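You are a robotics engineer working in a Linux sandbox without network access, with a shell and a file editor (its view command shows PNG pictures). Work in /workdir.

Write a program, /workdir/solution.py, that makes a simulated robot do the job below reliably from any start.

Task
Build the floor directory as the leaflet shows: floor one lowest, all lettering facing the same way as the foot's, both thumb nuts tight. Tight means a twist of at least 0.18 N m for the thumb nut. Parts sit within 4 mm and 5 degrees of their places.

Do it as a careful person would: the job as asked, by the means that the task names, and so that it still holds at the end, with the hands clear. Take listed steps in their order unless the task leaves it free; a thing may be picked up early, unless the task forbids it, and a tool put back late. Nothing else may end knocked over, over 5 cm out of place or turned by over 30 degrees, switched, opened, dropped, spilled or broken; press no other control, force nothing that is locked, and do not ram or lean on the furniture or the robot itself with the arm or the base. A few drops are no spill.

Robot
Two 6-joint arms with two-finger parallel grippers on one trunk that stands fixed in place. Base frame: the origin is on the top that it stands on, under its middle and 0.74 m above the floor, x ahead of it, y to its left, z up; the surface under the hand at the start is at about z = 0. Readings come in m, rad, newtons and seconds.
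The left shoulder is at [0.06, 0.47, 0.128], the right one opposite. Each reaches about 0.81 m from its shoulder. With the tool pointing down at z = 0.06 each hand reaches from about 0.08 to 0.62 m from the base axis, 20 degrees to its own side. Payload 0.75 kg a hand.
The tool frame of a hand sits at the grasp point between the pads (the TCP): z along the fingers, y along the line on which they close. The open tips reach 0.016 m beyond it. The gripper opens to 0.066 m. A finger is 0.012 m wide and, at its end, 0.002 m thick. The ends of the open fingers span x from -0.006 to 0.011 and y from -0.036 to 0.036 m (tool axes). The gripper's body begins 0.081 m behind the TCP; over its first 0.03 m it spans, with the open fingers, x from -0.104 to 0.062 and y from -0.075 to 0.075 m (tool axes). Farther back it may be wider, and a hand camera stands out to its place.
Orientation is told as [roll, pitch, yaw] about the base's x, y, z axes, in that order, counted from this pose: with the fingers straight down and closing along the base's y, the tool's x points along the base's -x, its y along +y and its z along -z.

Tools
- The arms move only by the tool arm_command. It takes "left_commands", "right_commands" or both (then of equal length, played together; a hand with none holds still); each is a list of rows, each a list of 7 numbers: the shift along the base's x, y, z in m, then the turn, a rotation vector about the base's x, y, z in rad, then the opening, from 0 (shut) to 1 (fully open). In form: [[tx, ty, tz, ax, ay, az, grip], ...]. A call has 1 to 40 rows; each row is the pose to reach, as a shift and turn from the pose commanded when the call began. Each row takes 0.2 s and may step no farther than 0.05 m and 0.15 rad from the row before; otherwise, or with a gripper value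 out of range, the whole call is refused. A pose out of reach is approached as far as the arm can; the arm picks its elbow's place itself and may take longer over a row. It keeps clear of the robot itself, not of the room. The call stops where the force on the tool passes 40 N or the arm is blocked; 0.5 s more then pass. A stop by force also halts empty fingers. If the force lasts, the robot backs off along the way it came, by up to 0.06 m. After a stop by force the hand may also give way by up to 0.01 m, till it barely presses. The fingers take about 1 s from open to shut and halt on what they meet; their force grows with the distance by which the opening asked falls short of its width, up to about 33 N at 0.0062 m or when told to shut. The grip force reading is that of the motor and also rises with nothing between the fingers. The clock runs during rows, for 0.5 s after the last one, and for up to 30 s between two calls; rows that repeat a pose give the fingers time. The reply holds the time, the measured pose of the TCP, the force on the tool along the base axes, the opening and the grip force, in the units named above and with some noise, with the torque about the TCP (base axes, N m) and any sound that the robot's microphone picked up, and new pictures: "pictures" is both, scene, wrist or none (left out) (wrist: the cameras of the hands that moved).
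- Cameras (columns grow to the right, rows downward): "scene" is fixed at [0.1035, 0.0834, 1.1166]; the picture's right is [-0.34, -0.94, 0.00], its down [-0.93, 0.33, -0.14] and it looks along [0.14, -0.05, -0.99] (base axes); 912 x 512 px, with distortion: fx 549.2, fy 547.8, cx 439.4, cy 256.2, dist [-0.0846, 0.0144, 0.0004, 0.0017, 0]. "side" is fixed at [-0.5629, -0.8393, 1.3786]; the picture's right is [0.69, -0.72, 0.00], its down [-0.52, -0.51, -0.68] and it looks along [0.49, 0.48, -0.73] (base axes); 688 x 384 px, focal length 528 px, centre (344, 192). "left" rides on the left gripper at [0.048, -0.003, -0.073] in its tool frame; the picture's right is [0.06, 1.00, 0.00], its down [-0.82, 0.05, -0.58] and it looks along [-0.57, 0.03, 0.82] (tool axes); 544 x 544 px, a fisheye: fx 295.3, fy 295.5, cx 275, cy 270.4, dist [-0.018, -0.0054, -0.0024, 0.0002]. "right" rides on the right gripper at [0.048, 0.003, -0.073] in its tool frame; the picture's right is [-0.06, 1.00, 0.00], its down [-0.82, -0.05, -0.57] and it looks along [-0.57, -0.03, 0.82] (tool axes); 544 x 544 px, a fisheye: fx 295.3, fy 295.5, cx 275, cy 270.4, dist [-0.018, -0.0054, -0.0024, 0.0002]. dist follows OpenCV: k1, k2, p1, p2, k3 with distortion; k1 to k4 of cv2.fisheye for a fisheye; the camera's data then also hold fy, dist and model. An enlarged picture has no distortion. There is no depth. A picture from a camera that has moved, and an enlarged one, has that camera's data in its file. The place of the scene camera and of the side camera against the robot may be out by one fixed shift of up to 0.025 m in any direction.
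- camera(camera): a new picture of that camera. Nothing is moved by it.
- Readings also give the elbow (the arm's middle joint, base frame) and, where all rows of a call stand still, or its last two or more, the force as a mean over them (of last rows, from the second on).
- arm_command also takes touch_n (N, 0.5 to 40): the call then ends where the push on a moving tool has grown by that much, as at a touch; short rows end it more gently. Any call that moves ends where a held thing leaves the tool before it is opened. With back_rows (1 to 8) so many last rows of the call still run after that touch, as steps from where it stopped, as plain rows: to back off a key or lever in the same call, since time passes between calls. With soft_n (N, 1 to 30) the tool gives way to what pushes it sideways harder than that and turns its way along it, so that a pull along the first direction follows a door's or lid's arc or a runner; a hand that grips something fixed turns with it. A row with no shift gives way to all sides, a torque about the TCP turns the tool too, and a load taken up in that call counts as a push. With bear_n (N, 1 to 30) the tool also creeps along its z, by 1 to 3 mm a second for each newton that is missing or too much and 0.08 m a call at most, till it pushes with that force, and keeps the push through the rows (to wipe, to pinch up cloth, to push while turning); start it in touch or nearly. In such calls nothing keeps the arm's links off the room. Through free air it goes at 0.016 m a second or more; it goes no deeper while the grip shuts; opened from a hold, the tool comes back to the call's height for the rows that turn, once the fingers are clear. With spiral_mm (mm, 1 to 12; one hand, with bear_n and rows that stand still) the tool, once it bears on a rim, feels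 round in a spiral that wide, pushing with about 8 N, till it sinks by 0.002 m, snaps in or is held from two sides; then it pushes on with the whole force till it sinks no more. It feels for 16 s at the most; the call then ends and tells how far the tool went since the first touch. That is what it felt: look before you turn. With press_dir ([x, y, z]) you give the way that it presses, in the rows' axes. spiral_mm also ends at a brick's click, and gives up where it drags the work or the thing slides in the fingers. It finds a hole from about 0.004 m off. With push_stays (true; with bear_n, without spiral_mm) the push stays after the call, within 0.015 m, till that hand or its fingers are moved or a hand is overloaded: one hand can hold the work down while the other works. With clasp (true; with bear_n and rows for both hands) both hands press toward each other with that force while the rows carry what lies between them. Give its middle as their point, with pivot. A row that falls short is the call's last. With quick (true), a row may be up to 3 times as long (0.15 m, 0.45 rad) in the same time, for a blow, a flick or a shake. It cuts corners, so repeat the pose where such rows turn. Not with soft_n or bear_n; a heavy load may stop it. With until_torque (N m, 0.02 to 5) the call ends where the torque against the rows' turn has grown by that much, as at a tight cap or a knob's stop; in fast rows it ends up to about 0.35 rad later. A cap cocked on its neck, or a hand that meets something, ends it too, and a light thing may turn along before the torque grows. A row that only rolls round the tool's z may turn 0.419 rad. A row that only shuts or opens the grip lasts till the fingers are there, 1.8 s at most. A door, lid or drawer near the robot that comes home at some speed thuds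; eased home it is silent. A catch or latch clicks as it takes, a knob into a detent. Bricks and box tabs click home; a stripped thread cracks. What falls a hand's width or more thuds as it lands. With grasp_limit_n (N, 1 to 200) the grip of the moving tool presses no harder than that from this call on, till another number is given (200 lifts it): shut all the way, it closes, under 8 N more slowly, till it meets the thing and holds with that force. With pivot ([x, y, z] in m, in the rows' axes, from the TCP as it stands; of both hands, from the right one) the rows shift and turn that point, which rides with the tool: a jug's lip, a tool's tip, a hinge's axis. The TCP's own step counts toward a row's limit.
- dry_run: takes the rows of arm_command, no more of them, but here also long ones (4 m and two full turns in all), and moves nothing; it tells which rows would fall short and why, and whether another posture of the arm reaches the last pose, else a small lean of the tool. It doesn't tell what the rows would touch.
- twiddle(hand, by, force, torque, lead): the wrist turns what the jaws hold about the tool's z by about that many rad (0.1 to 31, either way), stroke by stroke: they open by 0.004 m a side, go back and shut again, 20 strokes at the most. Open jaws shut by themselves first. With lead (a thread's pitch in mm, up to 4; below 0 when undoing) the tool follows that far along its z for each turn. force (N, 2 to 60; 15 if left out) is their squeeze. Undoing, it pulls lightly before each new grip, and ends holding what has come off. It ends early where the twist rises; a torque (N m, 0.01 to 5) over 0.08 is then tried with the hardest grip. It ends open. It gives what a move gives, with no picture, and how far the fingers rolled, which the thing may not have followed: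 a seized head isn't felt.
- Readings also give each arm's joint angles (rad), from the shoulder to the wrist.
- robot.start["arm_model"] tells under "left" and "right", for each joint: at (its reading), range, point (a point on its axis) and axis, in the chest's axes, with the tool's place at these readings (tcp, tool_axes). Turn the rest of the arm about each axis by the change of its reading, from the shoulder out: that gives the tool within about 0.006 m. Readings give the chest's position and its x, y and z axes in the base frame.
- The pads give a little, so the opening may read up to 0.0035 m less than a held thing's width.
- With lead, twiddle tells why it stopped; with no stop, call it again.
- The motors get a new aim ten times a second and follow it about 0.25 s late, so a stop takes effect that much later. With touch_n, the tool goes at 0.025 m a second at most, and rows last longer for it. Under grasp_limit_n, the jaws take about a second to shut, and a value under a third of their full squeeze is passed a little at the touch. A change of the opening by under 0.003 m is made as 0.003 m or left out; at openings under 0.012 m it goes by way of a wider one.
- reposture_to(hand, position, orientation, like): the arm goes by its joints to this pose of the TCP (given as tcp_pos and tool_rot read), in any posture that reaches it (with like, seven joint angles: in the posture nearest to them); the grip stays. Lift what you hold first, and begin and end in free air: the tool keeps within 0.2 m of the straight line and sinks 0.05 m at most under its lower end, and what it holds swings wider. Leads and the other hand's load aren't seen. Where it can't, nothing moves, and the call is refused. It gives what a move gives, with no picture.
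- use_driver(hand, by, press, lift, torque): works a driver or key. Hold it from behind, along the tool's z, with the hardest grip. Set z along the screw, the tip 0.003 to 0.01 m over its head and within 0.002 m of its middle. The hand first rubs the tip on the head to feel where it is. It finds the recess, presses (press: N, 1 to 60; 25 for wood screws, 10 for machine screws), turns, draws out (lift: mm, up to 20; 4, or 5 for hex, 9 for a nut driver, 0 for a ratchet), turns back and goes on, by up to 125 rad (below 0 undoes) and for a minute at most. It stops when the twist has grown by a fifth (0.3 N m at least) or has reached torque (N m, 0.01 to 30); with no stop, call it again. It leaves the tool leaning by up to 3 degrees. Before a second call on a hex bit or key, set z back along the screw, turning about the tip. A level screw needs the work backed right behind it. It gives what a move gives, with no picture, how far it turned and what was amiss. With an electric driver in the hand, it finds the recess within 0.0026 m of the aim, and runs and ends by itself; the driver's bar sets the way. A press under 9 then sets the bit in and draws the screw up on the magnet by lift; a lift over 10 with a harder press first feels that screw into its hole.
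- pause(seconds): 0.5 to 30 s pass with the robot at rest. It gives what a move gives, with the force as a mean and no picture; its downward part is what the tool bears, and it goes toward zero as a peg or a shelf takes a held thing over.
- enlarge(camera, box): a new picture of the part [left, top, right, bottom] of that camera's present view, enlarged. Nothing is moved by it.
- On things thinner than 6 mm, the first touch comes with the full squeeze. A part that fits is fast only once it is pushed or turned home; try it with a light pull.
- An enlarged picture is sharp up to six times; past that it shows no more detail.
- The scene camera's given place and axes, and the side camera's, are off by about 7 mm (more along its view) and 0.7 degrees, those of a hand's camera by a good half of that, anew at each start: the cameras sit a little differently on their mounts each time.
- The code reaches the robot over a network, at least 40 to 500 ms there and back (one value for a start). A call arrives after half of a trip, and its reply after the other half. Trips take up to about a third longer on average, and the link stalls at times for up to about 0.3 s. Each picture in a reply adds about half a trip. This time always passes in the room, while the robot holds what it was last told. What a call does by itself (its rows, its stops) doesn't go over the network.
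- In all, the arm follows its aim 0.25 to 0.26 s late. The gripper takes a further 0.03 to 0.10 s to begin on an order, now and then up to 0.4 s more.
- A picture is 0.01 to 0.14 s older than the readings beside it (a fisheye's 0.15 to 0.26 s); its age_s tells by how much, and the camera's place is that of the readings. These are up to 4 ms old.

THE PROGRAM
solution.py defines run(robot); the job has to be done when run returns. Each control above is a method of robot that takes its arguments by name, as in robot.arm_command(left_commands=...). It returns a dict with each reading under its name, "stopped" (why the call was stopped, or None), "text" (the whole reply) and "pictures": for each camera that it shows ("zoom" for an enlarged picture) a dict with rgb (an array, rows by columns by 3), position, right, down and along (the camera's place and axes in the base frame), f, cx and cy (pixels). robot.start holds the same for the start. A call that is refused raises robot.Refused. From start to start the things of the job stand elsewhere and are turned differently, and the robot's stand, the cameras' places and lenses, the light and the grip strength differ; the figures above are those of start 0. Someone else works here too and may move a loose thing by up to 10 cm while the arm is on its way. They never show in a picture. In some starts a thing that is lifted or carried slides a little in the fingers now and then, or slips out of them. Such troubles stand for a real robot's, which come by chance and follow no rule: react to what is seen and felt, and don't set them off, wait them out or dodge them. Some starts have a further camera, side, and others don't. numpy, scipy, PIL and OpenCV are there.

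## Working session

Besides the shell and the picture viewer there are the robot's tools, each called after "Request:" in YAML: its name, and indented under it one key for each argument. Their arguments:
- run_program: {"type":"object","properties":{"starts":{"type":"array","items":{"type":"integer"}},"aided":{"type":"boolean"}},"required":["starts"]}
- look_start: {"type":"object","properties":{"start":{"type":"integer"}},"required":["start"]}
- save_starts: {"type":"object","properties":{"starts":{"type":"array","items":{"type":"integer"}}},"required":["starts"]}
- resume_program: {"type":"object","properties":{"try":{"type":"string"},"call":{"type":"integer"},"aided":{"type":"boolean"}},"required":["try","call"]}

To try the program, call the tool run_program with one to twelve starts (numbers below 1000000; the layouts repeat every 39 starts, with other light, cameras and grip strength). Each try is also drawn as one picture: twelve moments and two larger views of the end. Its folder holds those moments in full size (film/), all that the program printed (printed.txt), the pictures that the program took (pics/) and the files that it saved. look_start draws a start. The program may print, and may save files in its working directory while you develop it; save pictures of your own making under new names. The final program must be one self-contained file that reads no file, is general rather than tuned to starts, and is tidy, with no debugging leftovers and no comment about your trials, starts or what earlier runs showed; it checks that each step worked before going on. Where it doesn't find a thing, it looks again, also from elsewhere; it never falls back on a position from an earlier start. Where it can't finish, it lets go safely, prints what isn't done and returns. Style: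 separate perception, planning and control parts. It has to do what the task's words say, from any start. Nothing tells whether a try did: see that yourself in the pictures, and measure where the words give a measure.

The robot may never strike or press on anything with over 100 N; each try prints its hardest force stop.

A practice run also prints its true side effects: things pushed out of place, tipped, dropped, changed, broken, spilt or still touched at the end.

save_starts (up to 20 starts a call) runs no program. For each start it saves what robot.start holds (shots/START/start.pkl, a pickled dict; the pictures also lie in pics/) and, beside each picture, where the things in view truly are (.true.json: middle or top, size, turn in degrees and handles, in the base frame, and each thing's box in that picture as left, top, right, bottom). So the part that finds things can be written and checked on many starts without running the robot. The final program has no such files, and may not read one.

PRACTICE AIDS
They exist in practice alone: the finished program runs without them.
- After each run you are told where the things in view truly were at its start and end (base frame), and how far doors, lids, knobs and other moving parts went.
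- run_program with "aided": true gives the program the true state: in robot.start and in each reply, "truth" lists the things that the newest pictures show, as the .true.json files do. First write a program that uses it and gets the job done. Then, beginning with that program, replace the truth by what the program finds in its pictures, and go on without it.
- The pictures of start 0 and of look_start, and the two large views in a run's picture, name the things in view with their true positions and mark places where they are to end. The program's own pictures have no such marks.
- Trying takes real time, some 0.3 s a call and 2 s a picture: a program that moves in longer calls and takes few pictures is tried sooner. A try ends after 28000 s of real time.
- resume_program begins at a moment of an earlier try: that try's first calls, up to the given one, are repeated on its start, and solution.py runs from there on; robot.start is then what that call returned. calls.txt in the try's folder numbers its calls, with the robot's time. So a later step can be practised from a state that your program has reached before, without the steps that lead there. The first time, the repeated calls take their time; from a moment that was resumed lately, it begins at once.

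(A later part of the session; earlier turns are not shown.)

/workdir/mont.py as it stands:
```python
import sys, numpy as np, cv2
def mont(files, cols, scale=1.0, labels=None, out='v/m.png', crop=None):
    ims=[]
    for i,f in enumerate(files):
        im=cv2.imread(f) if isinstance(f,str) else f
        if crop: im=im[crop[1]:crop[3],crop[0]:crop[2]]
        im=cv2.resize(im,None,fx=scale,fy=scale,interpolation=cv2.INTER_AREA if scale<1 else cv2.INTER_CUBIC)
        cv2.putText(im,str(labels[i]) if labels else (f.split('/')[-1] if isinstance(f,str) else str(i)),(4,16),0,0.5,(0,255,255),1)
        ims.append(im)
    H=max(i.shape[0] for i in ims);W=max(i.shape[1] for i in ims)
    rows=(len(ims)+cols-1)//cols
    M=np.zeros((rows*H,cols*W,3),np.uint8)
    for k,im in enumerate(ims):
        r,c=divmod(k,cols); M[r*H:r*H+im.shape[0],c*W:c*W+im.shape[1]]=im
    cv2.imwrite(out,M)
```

Request:
run_program:
  starts: [0,1,5,6,7,12]

```text
start 0: the program ran to its end; ended at 234 s after 128 calls; force stops 0; side effects: none; picture: runs/013_start0/film.png
truly, at the start (base frame, m): grooved post middle [0.367, -0.211, 0.123], turned -166.0 degrees; grooved post middle [0.384, -0.279, 0.123], turned -76.0 degrees; top rail middle [0.224, -0.096, 0.01], turned -97.0 degrees; floor slat middle [0.334, 0.388, 0.019], turned -80.0 degrees; floor slat middle [0.246, 0.373, 0.019], turned -80.0 degrees; floor slat middle [0.394, 0.398, 0.019], turned -80.0 degrees; floor slat middle [0.275, 0.378, 0.019], turned -80.0 degrees; floor slat middle [0.216, 0.368, 0.019], turned -80.0 degrees; floor slat middle [0.364, 0.393, 0.019], turned -80.0 degrees; floor slat middle [0.305, 0.383, 0.019], turned -80.0 degrees; welcome plate middle [0.423, 0.403,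 0.029], turned -80.0 degrees; thumb nut middle [0.5, -0.082, 0.009], turned -103.0 degrees; thumb nut middle [0.08, -0.247, 0.009], turned 61.0 degrees; post holder middle [0.376, -0.245, 0.015], turned -76.0 degrees; slat holder middle [0.32, 0.385, 0.007], turned -80.0 degrees; sign foot middle [0.33, 0.03, 0.018], turned -90.0 degrees
truly, at the end (base frame, m): grooved post middle [0.33, -0.078, 0.125], turned 90.0 degrees; grooved post middle [0.33, 0.138, 0.125], turned -90.0 degrees; top rail middle [0.224, -0.096, 0.01], turned -97.0 degrees; floor slat middle [0.334, 0.388, 0.019], turned -80.0 degrees; floor slat middle [0.246, 0.373, 0.019], turned -80.0 degrees; floor slat middle [0.394, 0.398, 0.019], turned -80.0 degrees; floor slat middle [0.275, 0.378, 0.019], turned -80.0 degrees; floor slat middle [0.216, 0.368, 0.019], turned -80.0 degrees; floor slat middle [0.364, 0.393, 0.019], turned -80.0 degrees; floor slat middle [0.305, 0.383, 0.019], turned -80.0 degrees; welcome plate middle [0.423, 0.403, 0.029], turned -80.0 degrees; thumb nut middle [0.5, -0.082, 0.009], turned -103.0 degrees; thumb nut middle [0.08, -0.247, 0.009], turned 61.0 degrees; slat holder middle [0.32, 0.385, 0.007], turned -80.0 degrees; sign foot middle [0.33, 0.03, 0.018], turned -90.0 degrees; leaflet middle [0.652, 0.025, 0.133], turned -92.0 degrees
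survey 31 73; first post 76 145; second post 128 233;

start 1: the program ran to its end; ended at 158 s after 84 calls; force stops 0; side effects: sign post2 is still touched; picture: runs/013_start1/film.png
truly, at the start (base frame, m): grooved post middle [0.272, -0.245, 0.123], turned -180.0 degrees; grooved post middle [0.273, -0.315, 0.123], turned -90.0 degrees; top rail middle [0.403, -0.215, 0.01], turned -106.0 degrees; floor slat middle [0.28, 0.288, 0.019], turned -79.0 degrees; floor slat middle [0.192, 0.27, 0.019], turned -79.0 degrees; floor slat middle [0.339, 0.3, 0.019], turned -79.0 degrees; floor slat middle [0.222, 0.276, 0.019], turned -79.0 degrees; floor slat middle [0.163, 0.264, 0.019], turned -79.0 degrees; floor slat middle [0.31, 0.294, 0.019], turned -79.0 degrees; floor slat middle [0.251, 0.282, 0.019], turned -79.0 degrees; welcome plate middle [0.369, 0.306, 0.029], turned -79.0 degrees; thumb nut middle [0.116, -0.229, 0.009], turned 51.0 degrees; thumb nut middle [0.352, -0.41, 0.009], turned -15.0 degrees; sign foot middle [0.28, -0.02, 0.018], turned -90.0 degrees; slat holder middle [0.266, 0.285, 0.007], turned -79.0 degrees; leaflet middle [0.579, -0.015, 0.133], turned -91.0 degrees
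truly, at the end (base frame, m): grooved post middle [0.28, -0.128, 0.125], turned 90.0 degrees; grooved post middle [0.258, 0.063, 0.166], turned -89.0 degrees; top rail middle [0.403, -0.215, 0.01], turned -106.0 degrees; floor slat middle [0.28, 0.288, 0.019], turned -79.0 degrees; floor slat middle [0.192, 0.27, 0.019], turned -79.0 degrees; floor slat middle [0.339, 0.3, 0.019], turned -79.0 degrees; floor slat middle [0.222, 0.276, 0.019], turned -79.0 degrees; floor slat middle [0.163, 0.264, 0.019], turned -79.0 degrees; floor slat middle [0.31, 0.294, 0.019], turned -79.0 degrees; floor slat middle [0.251, 0.282, 0.019], turned -79.0 degrees; welcome plate middle [0.369, 0.306, 0.029], turned -79.0 degrees; thumb nut middle [0.116, -0.229, 0.009], turned 51.0 degrees; thumb nut middle [0.352, -0.41, 0.009], turned -15.0 degrees; sign foot middle [0.28, -0.02, 0.018], turned -90.0 degrees; post holder middle [0.272, -0.28, 0.015], turned -90.0 degrees; leaflet middle [0.579, -0.015, 0.133], turned -91.0 degrees
survey 31 74; first post 73 135; FAILED Trouble('no free way for the left arm')

start 5: the program ran to its end; ended at 208 s after 118 calls; force stops 0; side effects: none; picture: runs/013_start5/film.png
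truly, at the start (base frame, m): grooved post middle [0.188, -0.252, 0.123], turned 148.0 degrees; grooved post middle [0.151, -0.312, 0.123], turned -122.0 degrees; top rail middle [0.438, -0.404, 0.01], turned 173.0 degrees; floor slat middle [0.41, 0.319, 0.019], turned -90.0 degrees; floor slat middle [0.32, 0.32, 0.019], turned -90.0 degrees; floor slat middle [0.47, 0.318, 0.019], turned -90.0 degrees; floor slat middle [0.35, 0.319, 0.019], turned -90.0 degrees; floor slat middle [0.29, 0.32, 0.019], turned -90.0 degrees; floor slat middle [0.44, 0.319, 0.019], turned -90.0 degrees; floor slat middle [0.38, 0.319, 0.019], turned -90.0 degrees; welcome plate middle [0.5, 0.318, 0.029], turned -90.0 degrees; thumb nut middle [0.387, -0.035, 0.009], turned 159.0 degrees; thumb nut middle [0.281, -0.211, 0.009], turned -123.0 degrees; sign foot middle [0.28, -0.02, 0.018], turned -90.0 degrees; slat holder middle [0.395, 0.319, 0.007], turned -90.0 degrees; leaflet middle [0.559, -0.045, 0.133], turned -85.0 degrees
truly, at the end (base frame, m): grooved post middle [0.28, -0.128, 0.125], turned 90.0 degrees; grooved post middle [0.28, 0.088, 0.125], turned -90.0 degrees; top rail middle [0.438, -0.404, 0.01], turned 173.0 degrees; floor slat middle [0.41, 0.319, 0.019], turned -90.0 degrees; floor slat middle [0.32, 0.32, 0.019], turned -90.0 degrees; floor slat middle [0.47, 0.318, 0.019], turned -90.0 degrees; floor slat middle [0.35, 0.319, 0.019], turned -90.0 degrees; floor slat middle [0.29, 0.32, 0.019], turned -90.0 degrees; floor slat middle [0.44, 0.319, 0.019], turned -90.0 degrees; floor slat middle [0.38, 0.319, 0.019], turned -90.0 degrees; welcome plate middle [0.5, 0.318, 0.029], turned -90.0 degrees; thumb nut middle [0.387, -0.035, 0.009], turned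 159.0 degrees; thumb nut middle [0.281, -0.211, 0.009], turned -123.0 degrees; slat holder middle [0.395, 0.319, 0.007], turned -90.0 degrees; sign foot middle [0.28, -0.02, 0.018], turned -90.0 degrees; leaflet middle [0.559, -0.045, 0.133], turned -85.0 degrees
survey 31 75; first post 69 130; second post 118 207;

start 6: the program ran to its end; ended at 189 s after 112 calls; force stops 0; side effects: none; picture: runs/013_start6/film.png
truly, at the start (base frame, m): grooved post middle [0.349, -0.301, 0.123], turned 174.0 degrees; grooved post middle [0.342, -0.371, 0.123], turned -96.0 degrees; top rail middle [0.483, -0.308, 0.01], turned 76.0 degrees; floor slat middle [0.219, 0.221, 0.019], turned -95.0 degrees; floor slat middle [0.129, 0.23, 0.019], turned -95.0 degrees; floor slat middle [0.278, 0.216, 0.019], turned -95.0 degrees; floor slat middle [0.159, 0.227, 0.019], turned -95.0 degrees; floor slat middle [0.099, 0.233, 0.019], turned -95.0 degrees; floor slat middle [0.249, 0.219, 0.019], turned -95.0 degrees; floor slat middle [0.189, 0.224, 0.019], turned -95.0 degrees; welcome plate middle [0.308, 0.213, 0.029], turned -95.0 degrees; thumb nut middle [0.239, -0.429, 0.009], turned 108.0 degrees; thumb nut middle [0.465, -0.032, 0.009], turned -28.0 degrees; sign foot middle [0.33, -0.07, 0.018], turned -90.0 degrees; slat holder middle [0.204, 0.223, 0.007], turned -95.0 degrees; post holder middle [0.345, -0.336, 0.015], turned -96.0 degrees
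truly, at the end (base frame, m): grooved post middle [0.33, -0.178, 0.125], turned 90.0 degrees; grooved post middle [0.33, 0.038, 0.125], turned -89.0 degrees; top rail middle [0.483, -0.308, 0.01], turned 76.0 degrees; floor slat middle [0.219, 0.221, 0.019], turned -95.0 degrees; floor slat middle [0.129, 0.23, 0.019], turned -95.0 degrees; floor slat middle [0.278, 0.216, 0.019], turned -95.0 degrees; floor slat middle [0.159, 0.227, 0.019], turned -95.0 degrees; floor slat middle [0.099, 0.233, 0.019], turned -95.0 degrees; floor slat middle [0.249, 0.219, 0.019], turned -95.0 degrees; floor slat middle [0.189, 0.224, 0.019], turned -95.0 degrees; welcome plate middle [0.308, 0.213, 0.029], turned -95.0 degrees; thumb nut middle [0.239, -0.429, 0.009], turned 108.0 degrees; thumb nut middle [0.465, -0.032, 0.009], turned -28.0 degrees; sign foot middle [0.33, -0.07, 0.018], turned -90.0 degrees; slat holder middle [0.204, 0.223, 0.007], turned -95.0 degrees; leaflet middle [0.662, -0.108, 0.133], turned -92.0 degrees
survey 31 70; first post 71 128; second post 112 189;

start 7: the program ran to its end; ended at 172 s after 120 calls; force stops 0; side effects: none; picture: runs/013_start7/film.png
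truly, at the start (base frame, m): grooved post middle [0.179, -0.178, 0.123], turned 151.0 degrees; grooved post middle [0.145, -0.239, 0.123], turned -119.0 degrees; top rail middle [0.195, -0.349, 0.01], turned 169.0 degrees; floor slat middle [0.324, 0.346, 0.019], turned -122.0 degrees; floor slat middle [0.248, 0.394, 0.019], turned -122.0 degrees; floor slat middle [0.374, 0.314, 0.019], turned -122.0 degrees; floor slat middle [0.273, 0.378, 0.019], turned -122.0 degrees; floor slat middle [0.222, 0.411, 0.019], turned -122.0 degrees; floor slat middle [0.349, 0.33, 0.019], turned -122.0 degrees; floor slat middle [0.298, 0.362, 0.019], turned -122.0 degrees; welcome plate middle [0.4, 0.298, 0.029], turned -122.0 degrees; thumb nut middle [0.229, 0.007, 0.009], turned 24.0 degrees; thumb nut middle [0.434, -0.117, 0.009], turned -60.0 degrees; slat holder middle [0.311, 0.354, 0.007], turned -122.0 degrees; post holder middle [0.162, -0.208, 0.015], turned -119.0 degrees
truly, at the end (base frame, m): grooved post middle [0.33, -0.078, 0.125], turned 90.0 degrees; grooved post middle [0.33, 0.138, 0.125], turned -90.0 degrees; top rail middle [0.195, -0.349, 0.01], turned 169.0 degrees; floor slat middle [0.324, 0.346, 0.019], turned -122.0 degrees; floor slat middle [0.248, 0.394, 0.019], turned -122.0 degrees; floor slat middle [0.374, 0.314, 0.019], turned -122.0 degrees; floor slat middle [0.273, 0.378, 0.019], turned -122.0 degrees; floor slat middle [0.222, 0.411, 0.019], turned -122.0 degrees; floor slat middle [0.349, 0.33, 0.019], turned -122.0 degrees; floor slat middle [0.298, 0.362, 0.019], turned -122.0 degrees; welcome plate middle [0.4, 0.298, 0.029], turned -122.0 degrees; thumb nut middle [0.229, 0.007, 0.009], turned 24.0 degrees; thumb nut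 middle [0.434, -0.117, 0.009], turned -60.0 degrees; sign foot middle [0.33, 0.03, 0.018], turned -90.0 degrees; slat holder middle [0.311, 0.354, 0.007], turned -122.0 degrees; leaflet middle [0.651, 0.052, 0.133], turned -90.0 degrees
survey 31 62; first post 76 116; second post 120 172;

start 12: the program ran to its end; ended at 165 s after 115 calls; force stops 0; side effects: none; picture: runs/013_start12/film.png
truly, at the start (base frame, m): grooved post middle [0.224, -0.255, 0.123], turned 171.0 degrees; grooved post middle [0.213, -0.324, 0.123], turned -99.0 degrees; top rail middle [0.418, -0.317, 0.01], turned -74.0 degrees; floor slat middle [0.31, 0.317, 0.019], turned -105.0 degrees; floor slat middle [0.223, 0.34, 0.019], turned -105.0 degrees; floor slat middle [0.368, 0.302, 0.019], turned -105.0 degrees; floor slat middle [0.252, 0.332, 0.019], turned -105.0 degrees; floor slat middle [0.194, 0.347, 0.019], turned -105.0 degrees; floor slat middle [0.339, 0.309, 0.019], turned -105.0 degrees; floor slat middle [0.281, 0.324, 0.019], turned -105.0 degrees; welcome plate middle [0.397, 0.294, 0.029], turned -105.0 degrees; thumb nut middle [0.436, -0.142, 0.009], turned 140.0 degrees; thumb nut middle [0.175, -0.148, 0.009], turned -32.0 degrees; slat holder middle [0.295, 0.321, 0.007], turned -105.0 degrees; post holder middle [0.218, -0.29, 0.015], turned -99.0 degrees; sign foot middle [0.28, 0.03, 0.018], turned -90.0 degrees
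truly, at the end (base frame, m): grooved post middle [0.28, -0.078, 0.125], turned 90.0 degrees; grooved post middle [0.28, 0.138, 0.125], turned -91.0 degrees; top rail middle [0.418, -0.317, 0.01], turned -74.0 degrees; floor slat middle [0.31, 0.317, 0.019], turned -105.0 degrees; floor slat middle [0.223, 0.34, 0.019], turned -105.0 degrees; floor slat middle [0.368, 0.302, 0.019], turned -105.0 degrees; floor slat middle [0.252, 0.332, 0.019], turned -105.0 degrees; floor slat middle [0.194, 0.347, 0.019], turned -105.0 degrees; floor slat middle [0.339, 0.309, 0.019], turned -105.0 degrees; floor slat middle [0.281, 0.324, 0.019], turned -105.0 degrees; welcome plate middle [0.397, 0.294, 0.029], turned -105.0 degrees; thumb nut middle [0.436, -0.142, 0.009], turned 140.0 degrees; thumb nut middle [0.175, -0.148, 0.009], turned -32.0 degrees; sign foot middle [0.28, 0.03, 0.018], turned -90.0 degrees; slat holder middle [0.295, 0.321, 0.007], turned -105.0 degrees; leaflet middle [0.599, 0.033, 0.133], turned -95.0 degrees
survey 31 63; first post 71 111; second post 115 164;
```

```bash
cd /workdir; for s in 0 1 5 6 7 12; do echo "== $s"; grep -h "PEEK\|BROUGHT\|WITHDRAW\|END" runs/013_start$s/log.txt | awk '/PEEK/{sub(/.*PEEK/,""); sub(/inhand.*/,""); gsub(/  */," "); printf "%s",$0; next}{print "\n" $0}'; done; sed -n '/STEP second/,$p' runs/013_start1/log.txt | grep -v " fit " | cut -c1-160
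```

```text
== 0

  40   88.5 BROUGHT ('right', (1, array([-1,  1,  0])))
 [-2.6 1.4 -5.3]  [-3.5 1.3 -5.2]  [-3.1 1.5 -5.9]  [-3. 1.3 -6.2]  [-4.3 1.8 -7.5]  [-10.7 5.6 -7.9]  [-5.7 1.8 -9. ]  [ -6.8 1.8 -15.1]  [ -6.7 2. -23.2]  [ -7.4 2.3 -26.4]  [ -6. 1.8 -26.4] 
  86  165.4 BROUGHT ('right', (-1, array([ 1, -1,  0])))
 [7.7 1.7 2.2]  [ 9.9 0.8 -0.3]  [ 9. -0. 3.7]  [11.3 0.1 4. ]  [ 9.2 1.3 -4.9]  [ 8.3 1.1 -4.6]  [ 1.7 0.4 -6.6]  [ 1.7 0.5 -8. ]  [ 0.4 -0.1 -12.7]  [ 0.4 -0.2 -14.8]  [ 0.2 -0.1 -21.5]  [ 1.4 -0.1 -26.5]  [ 1.7 -0.2 -26.5] 
 128  233.3 END real 353
== 1

  40   88.2 BROUGHT ('right', (1, array([-1, -1,  0])))
 [ 1.1 -1.4 -0.4]  [ 0.2 -0. -6. ]  [ 0. -0.3 -6.2]  [-0.2 -0.4 -7.7]  [-1.1 -1.1 -8.5]  [-1. -1. -9.7]  [ -2. -1.7 -16.1]  [ -1.8 -1.2 -19.1]  [ -1.7 -1.1 -26.6]  [ -1.6 -0.7 -28.8] 
  83  153.2 BROUGHT ('right', (-1, array([ 1, -1,  0])))

  84  157.6 END real 248
== 5

  40   90.0 BROUGHT ('right', (1, array([-1, -1,  0])))
 [ 0.2 -0.8 -2.5]  [-0.2 -0.3 -5.4]  [-0.6 -0.6 -6.7]  [-1.7 -1.2 -8.3]  [-1.6 -1.1 -9.3]  [ -2.4 -1.8 -17.1]  [ -2.5 -1.6 -21.4]  [ -2.2 -1.1 -27.4] 
  79  148.6 BROUGHT ('right', (-1, array([ 1, -1,  0])))
 [-0.9 -0.5 -3.4]  [-1.2 -0.4 -3.1]  [-0.8 -0.5 -5. ]  [-1.6 -0.8 -6.9]  [-0.9 -0.4 -7.5]  [-0.5 -0.2 -8.3]  [ -1.2 -0.9 -13.3]  [ -1.4 -1.1 -13.9]  [ -1.2 -0.8 -24.8]  [ -0.5 -0.5 -26.4]  [ -0.9 -0.8 -26.3] 
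 118  207.2 END real 333
== 6

  41   88.1 BROUGHT ('right', (1, array([-1,  1,  0])))
 [ 0.8 1.3 -4.2]  [ 0.4 1.6 -4.2]  [ 0.3 1.8 -5.9]  [-0. 1.3 -8. ]  [-0.1 1.4 -9.4]  [ -0.8 1.2 -14.9]  [ -1. 1.5 -23.3]  [ -0.8 1.3 -27.3]  [ -0.8 1.2 -27.3] 
  80  141.2 BROUGHT ('right', (-1, array([ 1, -1,  0])))
 [-1.2 0.8 -4.8]  [-1.2 -0.8 -6.3]  [-2.3 -1.5 -6.9]  [-1.4 -1.3 -6. ]  [-1.3 -1.1 -8.4]  [ -2.3 -2. -12.2]  [ -2.1 -1.9 -14.1]  [ -1.9 -1.3 -20.8]  [ -1.8 -1.4 -27.2]  [ -1.9 -1.4 -27.2] 
 112  188.7 END real 297
== 7

  40   76.7 BROUGHT ('right', (1, array([-1,  1,  0])))
 [-0.6 2.5 -4.7]  [-1.4 2.7 -4.8]  [-1.4 2.7 -4.6]  [-2.2 2.5 -3.8]  [-1.8 3. -6.2]  [-2. 2.8 -8.2]  [-1.9 2.8 -9.6]  [ -2.7 2.5 -13.3]  [ -2.5 2.6 -18.7]  [ -2.5 2.4 -21.2]  [ -2.7 2.5 -27.7] 
  85  128.3 BROUGHT ('right', (-1, array([ 1, -1,  0])))
 [ 2.6 3.9 -3.8]  [ 1.2 1.1 -6. ]  [ 0.7 1.8 -6.1]  [ 2.8 -10.6 -8. ]  [ 2.8 -10.7 -8.6]  [ 1.1 -2.8 -15. ]  [ 1.1 -2.9 -15.4]  [ 0.7 -2.8 -26. ]  [ 0.4 -2.4 -27.4]  [ 0.2 -2.4 -27.3] 
 120  171.9 END real 297
== 12

  40   75.1 BROUGHT ('right', (1, array([-1, -1,  0])))
 [-1.1 -1.3 -4.1]  [-1.4 -1.4 -4.7]  [-0.9 -1. -7.4]  [-1.7 -1.7 -7.5]  [-2.2 -1.9 -9.9]  [ -2. -1.8 -11.3]  [ -3.2 -2.7 -16.5]  [ -3.2 -2.5 -22. ]  [ -2.5 -1.9 -28.6] 
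  81  126.5 BROUGHT ('right', (-1, array([1, 1, 0])))
 [ 2.6 2.9 -4.3]  [ 1.5 -0.9 -5.3]  [ 2. -0.4 -6.8]  [ 2.3 10.2 -5.3]  [ 1.2 2.5 -7.7]  [ 1.3 2.4 -9.3]  [ 0.9 1.9 -17.9]  [ 0.7 1.7 -23.9]  [ 0.5 1.6 -27.6]  [ 0.5 1.9 -27.7] 
 115  164.3 END real 279
  73  134.7 STEP second post
  73  134.7 CLOSE_ON right second post pad[  0.   0. 196.] z[-0.5, 0.0, -0.87] x[0.9, 0.0, -0.5]
  75  143.4  travel right [ 275.  -345.3  269.1] err [-0.3  0.1 -3. ]
  81  151.0  held pad[ -0.7   0.  194.3] z[-0.5, 0.0, -0.87] x[0.9, 0.0, -0.5] gap 19.6
  83  153.2 BROUGHT ('right', (-1, array([ 1, -1,  0])))
  83  153.2 CHECKPOINT brought real 240
  84  157.6  travel right [237.8  45.8 249.9] err [0.3 0.7 5.4]
  84  157.6 Traceback (most recent call last):
  File "solution.py", line 2325, in run
    try: JOB.work()
         ~~~~~~~~^^
  File "solution.py", line 2224, in work
    step()
    ~~~~^^
  File "solution.py", line 2202, in post
    self.sockets.remove(self.fit(PostFitter, PostMating(self.world, self.world.thing(name), self.sockets))[0])
                        ~~~~~~~~^^^^^^^^^^^^^^^^^^^^^^^^^^^^^^^^^^^^^^^^^^^^^^^^^^^^^^^^^^^^^^^^^^^^^^^^^^
  File "solution.py", line 2197, in fit
    fitter.work()
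    ~~~~~~~~~~~^^
  File "solution.py", line 1973, in work
    self.post_watcher()
    ~~~~~~~~~~~~~~~~~^^
  File "solution.py", line 1992, in post_watcher
    if not self.crew.watch(self.watcher, apply(self.foot.pose, self.sights), self.distance, self.wish, keep_off):
           ~~~~~~~~~~~~~~~^^^^^^^^^^^^^^^^^^^^^^^^^^^^^^^^^^^^^^^^^^^^^^^^^^^^^^^^^^^^^^^^^^^^^^^^^^^^^^^^^^^^^^
  File "solution.py", line 1864, in watch
    self.travel(hand, joints, OPENING, ask=False)
    ~~~~~~~~~~~^^^^^^^^^^^^^^^^^^^^^^^^^^^^^^^^^^
  File "solution.py", line 2281, in f
    r=old(s,*a,**k)
  File "solution.py", line 1849, in travel
    raise Trouble(f"no free way for the {hand} arm")
<run_path>.Trouble: no free way for the left arm

  84  157.6 END real 248
```

```bash
cd /workdir && sed -n '/BROUGHT/,$p' runs/013_start0/log.txt | cut -c1-170 | head -100; ls runs/013_start0/o_* | tr '\n' ' ' | sed 's/runs.013_start0.//g'
```

```text
  40   88.5 BROUGHT ('right', (1, array([-1,  1,  0])))
  40   88.5 CHECKPOINT brought real 133
  41   94.2  travel right [ 295.5 -125.8  255.9] err [-0.5  1.5  0. ]
  42   98.0  travel left [302.9  47.1 160.1] err [2.9 0.1 1.5]
  43   98.0   fit right foot        n=211 m=0.97 |x|=0.9 [ 1.4 -0.5 -1.1] [-0.1 -0.2 -0.2]
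  43   98.0   fit right first post  n=222 m=0.83 |x|=0.3 [ 0.2 -0.1  0.5] [-0.1  0.1  0.1]
  44   98.0   fit left  foot        n=483 m=0.94 |x|=2.1 [0.2 0.9 0.4] [-0.3  0.2  0.3]
  44   98.0   fit left  first post  n=223 m=0.98 |x|=1.7 [-2.7 -0.3 -0.5] [-0.2  0.2 -0. ]
  44   98.0  measured [106.5   4.1  61.4] [ -19.8   20.5 -177.6] sd [0.9 0.3 0.5 2.9 5.7 5.4] pad[  0.6  -0.1 194.1] z[-0.0, -0.0, -1.0] x[1.0, 0.0, -0.0]
  45  101.3  hover True [-2.  -0.1  1.9] F [4.2 7.4 3.9]
  46  101.3   fit right foot        n=216 m=0.96 |x|=0.7 [ 0.4  0.2 -0.2] [ 0.1 -0.1 -0.1]
  46  101.3   fit right first post  n=221 m=0.83 |x|=0.5 [0.5 0.1 0.1] [ 0.  -0.1  0.1]
  47  101.3   fit left  foot        n=460 m=0.96 |x|=1.2 [-0.  -0.2  0.4] [-0.2  0.1  0.1]
  47  101.3   fit left  first post  n=288 m=0.98 |x|=1.4 [-1.8 -0.1 -0.6] [-0.1 -0.  -0.1]
  47  101.3  measured [101.9   4.1  47.6] [ 21.1 -20.5 177.3] sd [0.7 0.2 0.4 2.2 4.7 4. ] pad[  0.6  -0.1 194.1] z[-0.0, -0.0, -1.0] x[1.0, 0.0, -0.0]
  51  110.2  hover False [ 2.2 -1.4 -2.1] F [-3.5 -7.8 -5.8]
  52  111.9  slide [ 1.2  0.5 -0.4] [ 0.1 -0.2 -0.2] F [ 6.9 10.1  3.6]
  53  111.9    PEEK [-2.6  1.4 -5.3] inhand [-0.2 -0.5  0.4]
  54  114.7  slide [0.  4.  1.8] [ 0.6  0.1 -0.3] F [7.2 9.7 3.7]
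  55  114.7    PEEK [-3.5  1.3 -5.2] inhand [-1.1  0.8  0.5]
  56  117.1  slide [0.3 4.  2.8] [0.7 0.1 0. ] F [7.8 9.9 4.5]
  57  117.1    PEEK [-3.1  1.5 -5.9] inhand [-1.2  1.   0.5]
  58  120.7  slide [1.1 4.7 2.7] [ 0.7  0.1 -0. ] F [-4.  -7.7 -6.1]
  59  120.7    PEEK [-3.   1.3 -6.2] inhand [-1.4  1.8  0.6]
  60  123.2  slide [0.8 4.9 3. ] [ 0.8 -0.   0.2] F [ 1.  -2.1 -0.1]
  61  123.2    PEEK [-4.3  1.8 -7.5] inhand [-1.6  1.4  0.8]
  62  127.0  slide [1.4 4.  3.6] [0.6 0.2 0.1] F [ -6.2 -11.3  -4. ]
  63  127.0    PEEK [-10.7   5.6  -7.9] inhand [-2.2 -0.  -8. ]
  64  129.6  slide [-1.   5.   6.6] [ 0.8  0.5 -0.1] F [2.  1.4 9.3]
  65  129.6    PEEK [-5.7  1.8 -9. ] inhand [-1.6  0.5  0.7]
  66  133.6  slide [-0.2  3.7  1.2] [ 0.5  0.1 -0.1] F [ -9.4 -10.9  -7.3]
  67  133.6    PEEK [ -6.8   1.8 -15.1] inhand [-1.8  0.4  0.7]
  68  136.4  slide [ 3.5 -1.  -2.1] [-0.1 -0.5  0. ] F [-10.2 -12.9  -6.8]
  69  136.4    PEEK [ -6.7   2.  -23.2] inhand [-1.6 -0.2  0.5]
  70  138.9  slide [ 0.6 -0.6  2.3] [ 0.1 -0.1  0. ] F [-3.4 -4.4  3.9]
  71  138.9    PEEK [ -7.4   2.3 -26.4] inhand [-0.8 -1.8  0.5]
  72  141.3  slide [-2.3  1.   4.6] [0.4 0.4 0.1] F [ 6.1  8.  17. ]
  73  141.3    PEEK [ -6.    1.8 -26.4] inhand [-0.2 -2.2  0.5]
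  76  145.4   fit left  foot        n=251 m=0.95 |x|=0.4 [-0.3 -0.2 -0.1] [-0.   0.1  0. ]
  76  145.4   fit left  first post  n=298 m=0.80 |x|=1.0 [ 0.2 -0.2  0.5] [-0.3 -0.1  0. ]
  76  145.4 CHECKPOINT after first post real 223
  76  145.4 STEP second post
  76  145.4 CLOSE_ON right second post pad[  0.   0. 196.] z[-0.71, 0.0, -0.71] x[0.7, 0.0, -0.7]
  78  154.4  travel right [ 404.  -329.1  256.6] err [-0.9  1.1 -1. ]
  79  154.4   fit right holder      n=315 m=0.95 |x|=3.3 [-4.2 -1.1  3.7] [ 0.1  0.2 -0. ]
  79  154.4   fit right second post n=273 m=0.95 |x|=1.0 [-0.5 -0.2  0.5] [ 0.  -0.1  0.1]
  81  157.3   fit right holder      n=374 m=0.96 |x|=1.0 [-0.4 -0.   0.3] [ 0.1 -0.1 -0.1]
  81  157.3   fit right second post n=332 m=0.97 |x|=0.6 [-0.2 -0.1  0.2] [ 0.  -0.   0.1]
  84  163.1  held pad[ -0.3   0.  195.1] z[-0.71, 0.0, -0.71] x[0.7, 0.0, -0.7] gap 19.5
  86  165.4   fit right second post n=372 m=0.96 |x|=0.4 [-1.1  0.4  0. ] [ 0.1  0.1 -0.1]
  86  165.4 BROUGHT ('right', (-1, array([ 1, -1,  0])))
  86  165.4 CHECKPOINT brought real 243
  87  170.9  travel left [345.4 562.1 321.8] err [-5.4 -2.1 -1.8]
  88  174.9  travel right [297.4  87.1 252.2] err [-1.2  2.1  2.3]
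  89  179.4  travel left [340.1 219.4 124.9] err [0.2 0.1 2.3]
  90  179.4   fit right foot        n=  0 m=0.00 |x|=0.0 [0. 0. 0.] [0. 0. 0.]
  90  179.4   fit right second post n=370 m=0.98 |x|=0.5 [-3.2 -0.  -0. ] [-0.   0.8 -0.1]
  91  179.4   fit left  foot        n=565 m=0.94 |x|=1.1 [ 0.8  0.8 -0.9] [0.2 0.  0.1]
  91  179.4   fit left  second post n=116 m=1.00 |x|=1.8 [ 1.8 -1.1  1.7] [-0.2 -0.3 -0.5]
  91  179.4  measured [-109.8    3.2   60.5] [12.5 13.  -0.4] sd [1.1 0.3 0.4 2.7 7.7 5.7] pad[  0.5  -0.  194.8] z[-0.7, -0.01, -0.72] x[0.7, 0.0, -0.7]
  95  187.9  hover True [-1.4  1.1  0.5] F [ 8.3 13.7  0.7]
  96  187.9   fit right foot        n=  0 m=0.00 |x|=0.0 [0. 0. 0.] [0. 0. 0.]
  96  187.9   fit right second post n=371 m=0.97 |x|=0.5 [-0.6  0.  -0.3] [0.  0.1 0. ]
  97  187.9   fit left  foot        n=553 m=0.96 |x|=0.4 [ 0.2 -0.1  0. ] [ 0. -0.  0.]
  97  187.9   fit left  second post n=147 m=1.00 |x|=1.5 [-0.8 -0.2  0.8] [-0.1  0.1 -0.5]
  97  187.9  measured [-113.7    5.5   47.6] [13.2 13.5 -0.1] sd [0.9 0.3 0.4 2.2 6.  4.3] pad[  0.7  -0.  194.8] z[-0.7, -0.01, -0.72] x[0.7, 0.0, -0.7]
  99  193.1  hover True [ 0.8 -0.5 -0.3] F [ -6.2 -11.2  -1.6]
 100  194.8  slide [-0.7  1.1  2.2] [ 0.2  0.1 -0.1] F [ 8.  13.5  0.3]
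 101  194.8    PEEK [7.7 1.7 2.2] inhand [ 1.5 -1.7  1.2]
 102  197.2  slide [-0.2 -0.5  0.8] [0.3 0.1 0.1] F [ 7.6 12.5  1.2]
 103  197.2    PEEK [ 9.9  0.8 -0.3] inhand [ 2.2 -2.5  1.6]
 104  199.8  slide [-0.7  4.3  4.1] [0.7 0.1 0. ] F [ 9.3 13.2 -0.4]
 105  199.8    PEEK [ 9.  -0.   3.7] inhand [ 2.6 -4.1  1.4]
 106  202.4  slide [-1.9  4.4  7.9] [1.1 0.4 0.5] F [4.6 4.8 3.2]
 107  202.4    PEEK [11.3  0.1  4. ] inhand [ 2.9 -4.4  1.8]
 108  206.2  slide [-2.3  5.9  2. ] [0.9 0.4 0.3] F [ -4.9 -11.3  -1.4]
 109  206.2    PEEK [ 9.2  1.3 -4.9] inhand [ 2.2 -4.1  0.8]
 110  208.8  slide [-2.2  5.9  3.7] [0.8 0.4 0.2] F [6.4 6.9 5.4]
 111  208.8    PEEK [ 8.3  1.1 -4.6] inhand [ 2.1 -3.9  0.7]
 112  212.7  slide [-4.2  5.3  5.1] [ 0.7  0.8 -0.1] F [ -7.1 -12.   -2.7]
 113  212.7    PEEK [ 1.7  0.4 -6.6] inhand [ 0.6 -1.6 -0.8]
 114  215.3  slide [-5.7  5.9  7.9] [ 0.7  1.2 -0.3] F [ 6.4  9.9 14.3]
 115  215.3    PEEK [ 1.7  0.5 -8. ] inhand [ 0.3 -1.2 -1. ]
 116  219.2  slide [-4.3  4.7  3.7] [ 0.5  0.9 -0.1] F [ -8.8 -16.3  -4.3]
 117  219.2    PEEK [  0.4  -0.1 -12.7] inhand [ 0.8 -1.2 -0.8]
 118  221.8  slide [-5.2  4.1  5.3] [ 0.3  1.  -0.2] F [ 7.8 10.5 10.2]
 119  221.8    PEEK [  0.4  -0.2 -14.8] inhand [ 0.9 -1.  -0.8]
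 120  224.4  slide [-1.5 -1.1 -0.4] [-0.1  0.2  0.1] F [-10.3 -18.   -5.6]
 121  224.4    PEEK [  0.2  -0.1 -21.5] inhand [ 0.7 -0.3 -0.7]
 122  226.9  slide [-1.4 -2.6  2.5] [-0.4  0.3  0.1] F [-10.6 -16.7  -0.9]
 123  226.9    PEEK [  1.4  -0.1 -26.5] inhand [ 0.5  0.  -0.6]
 124  229.4  slide [-5.8 -1.9  5.1] [-0.4  1.1 -0.2] F [10.7 15.3 14.7]
 125  229.4    PEEK [  1.7  -0.2 -26.5] inhand [ 0.3  1.1 -0.4]
 128  233.3   fit left  foot        n=217 m=0.88 |x|=1.0 [ 1.2 -0.2 -0.8] [0. 0. 0.]
 128  233.3   fit left  second post n=147 m=0.93 |x|=1.3 [-0.8 -0.1  1.1] [ 0.2 -0.1  0.1]
 128  233.3 CHECKPOINT after second post real 353
 128  233.3 END real 353
o_0018.jpg o_0020.jpg o_0022.jpg o_0024.jpg o_0025.jpg o_0027.jpg o_0029.jpg o_0031.jpg o_0033.jpg o_0035.jpg o_0040.jpg o_0043.jpg o_0044.jpg o_0046.jpg o_0047.jpg o_0053.jpg o_0055.jpg o_0057.jpg o_0059.jpg o_0061.jpg o_0063.jpg o_0065.jpg o_0067.jpg o_0069.jpg o_0071.jpg o_0073.jpg o_0076.jpg o_0079.jpg o_0081.jpg o_0086.jpg o_0090.jpg o_0091.jpg o_0096.jpg o_0097.jpg o_0101.jpg o_0103.jpg o_0105.jpg o_0107.jpg o_0109.jpg o_0111.jpg o_0113.jpg o_0115.jpg o_0117.jpg o_0119.jpg o_0121.jpg o_0123.jpg o_0125.jpg o_0128.jpg 
```

```bash
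cd /workdir && python3 -c "
from mont import mont
d='runs/013_start0/'
mont([d+'o_0047.jpg',d+'o_0073.jpg',d+'o_0097.jpg',d+'o_0101.jpg'],2,1.25,None,'v/a.png')"
```

```text
(no output)
```

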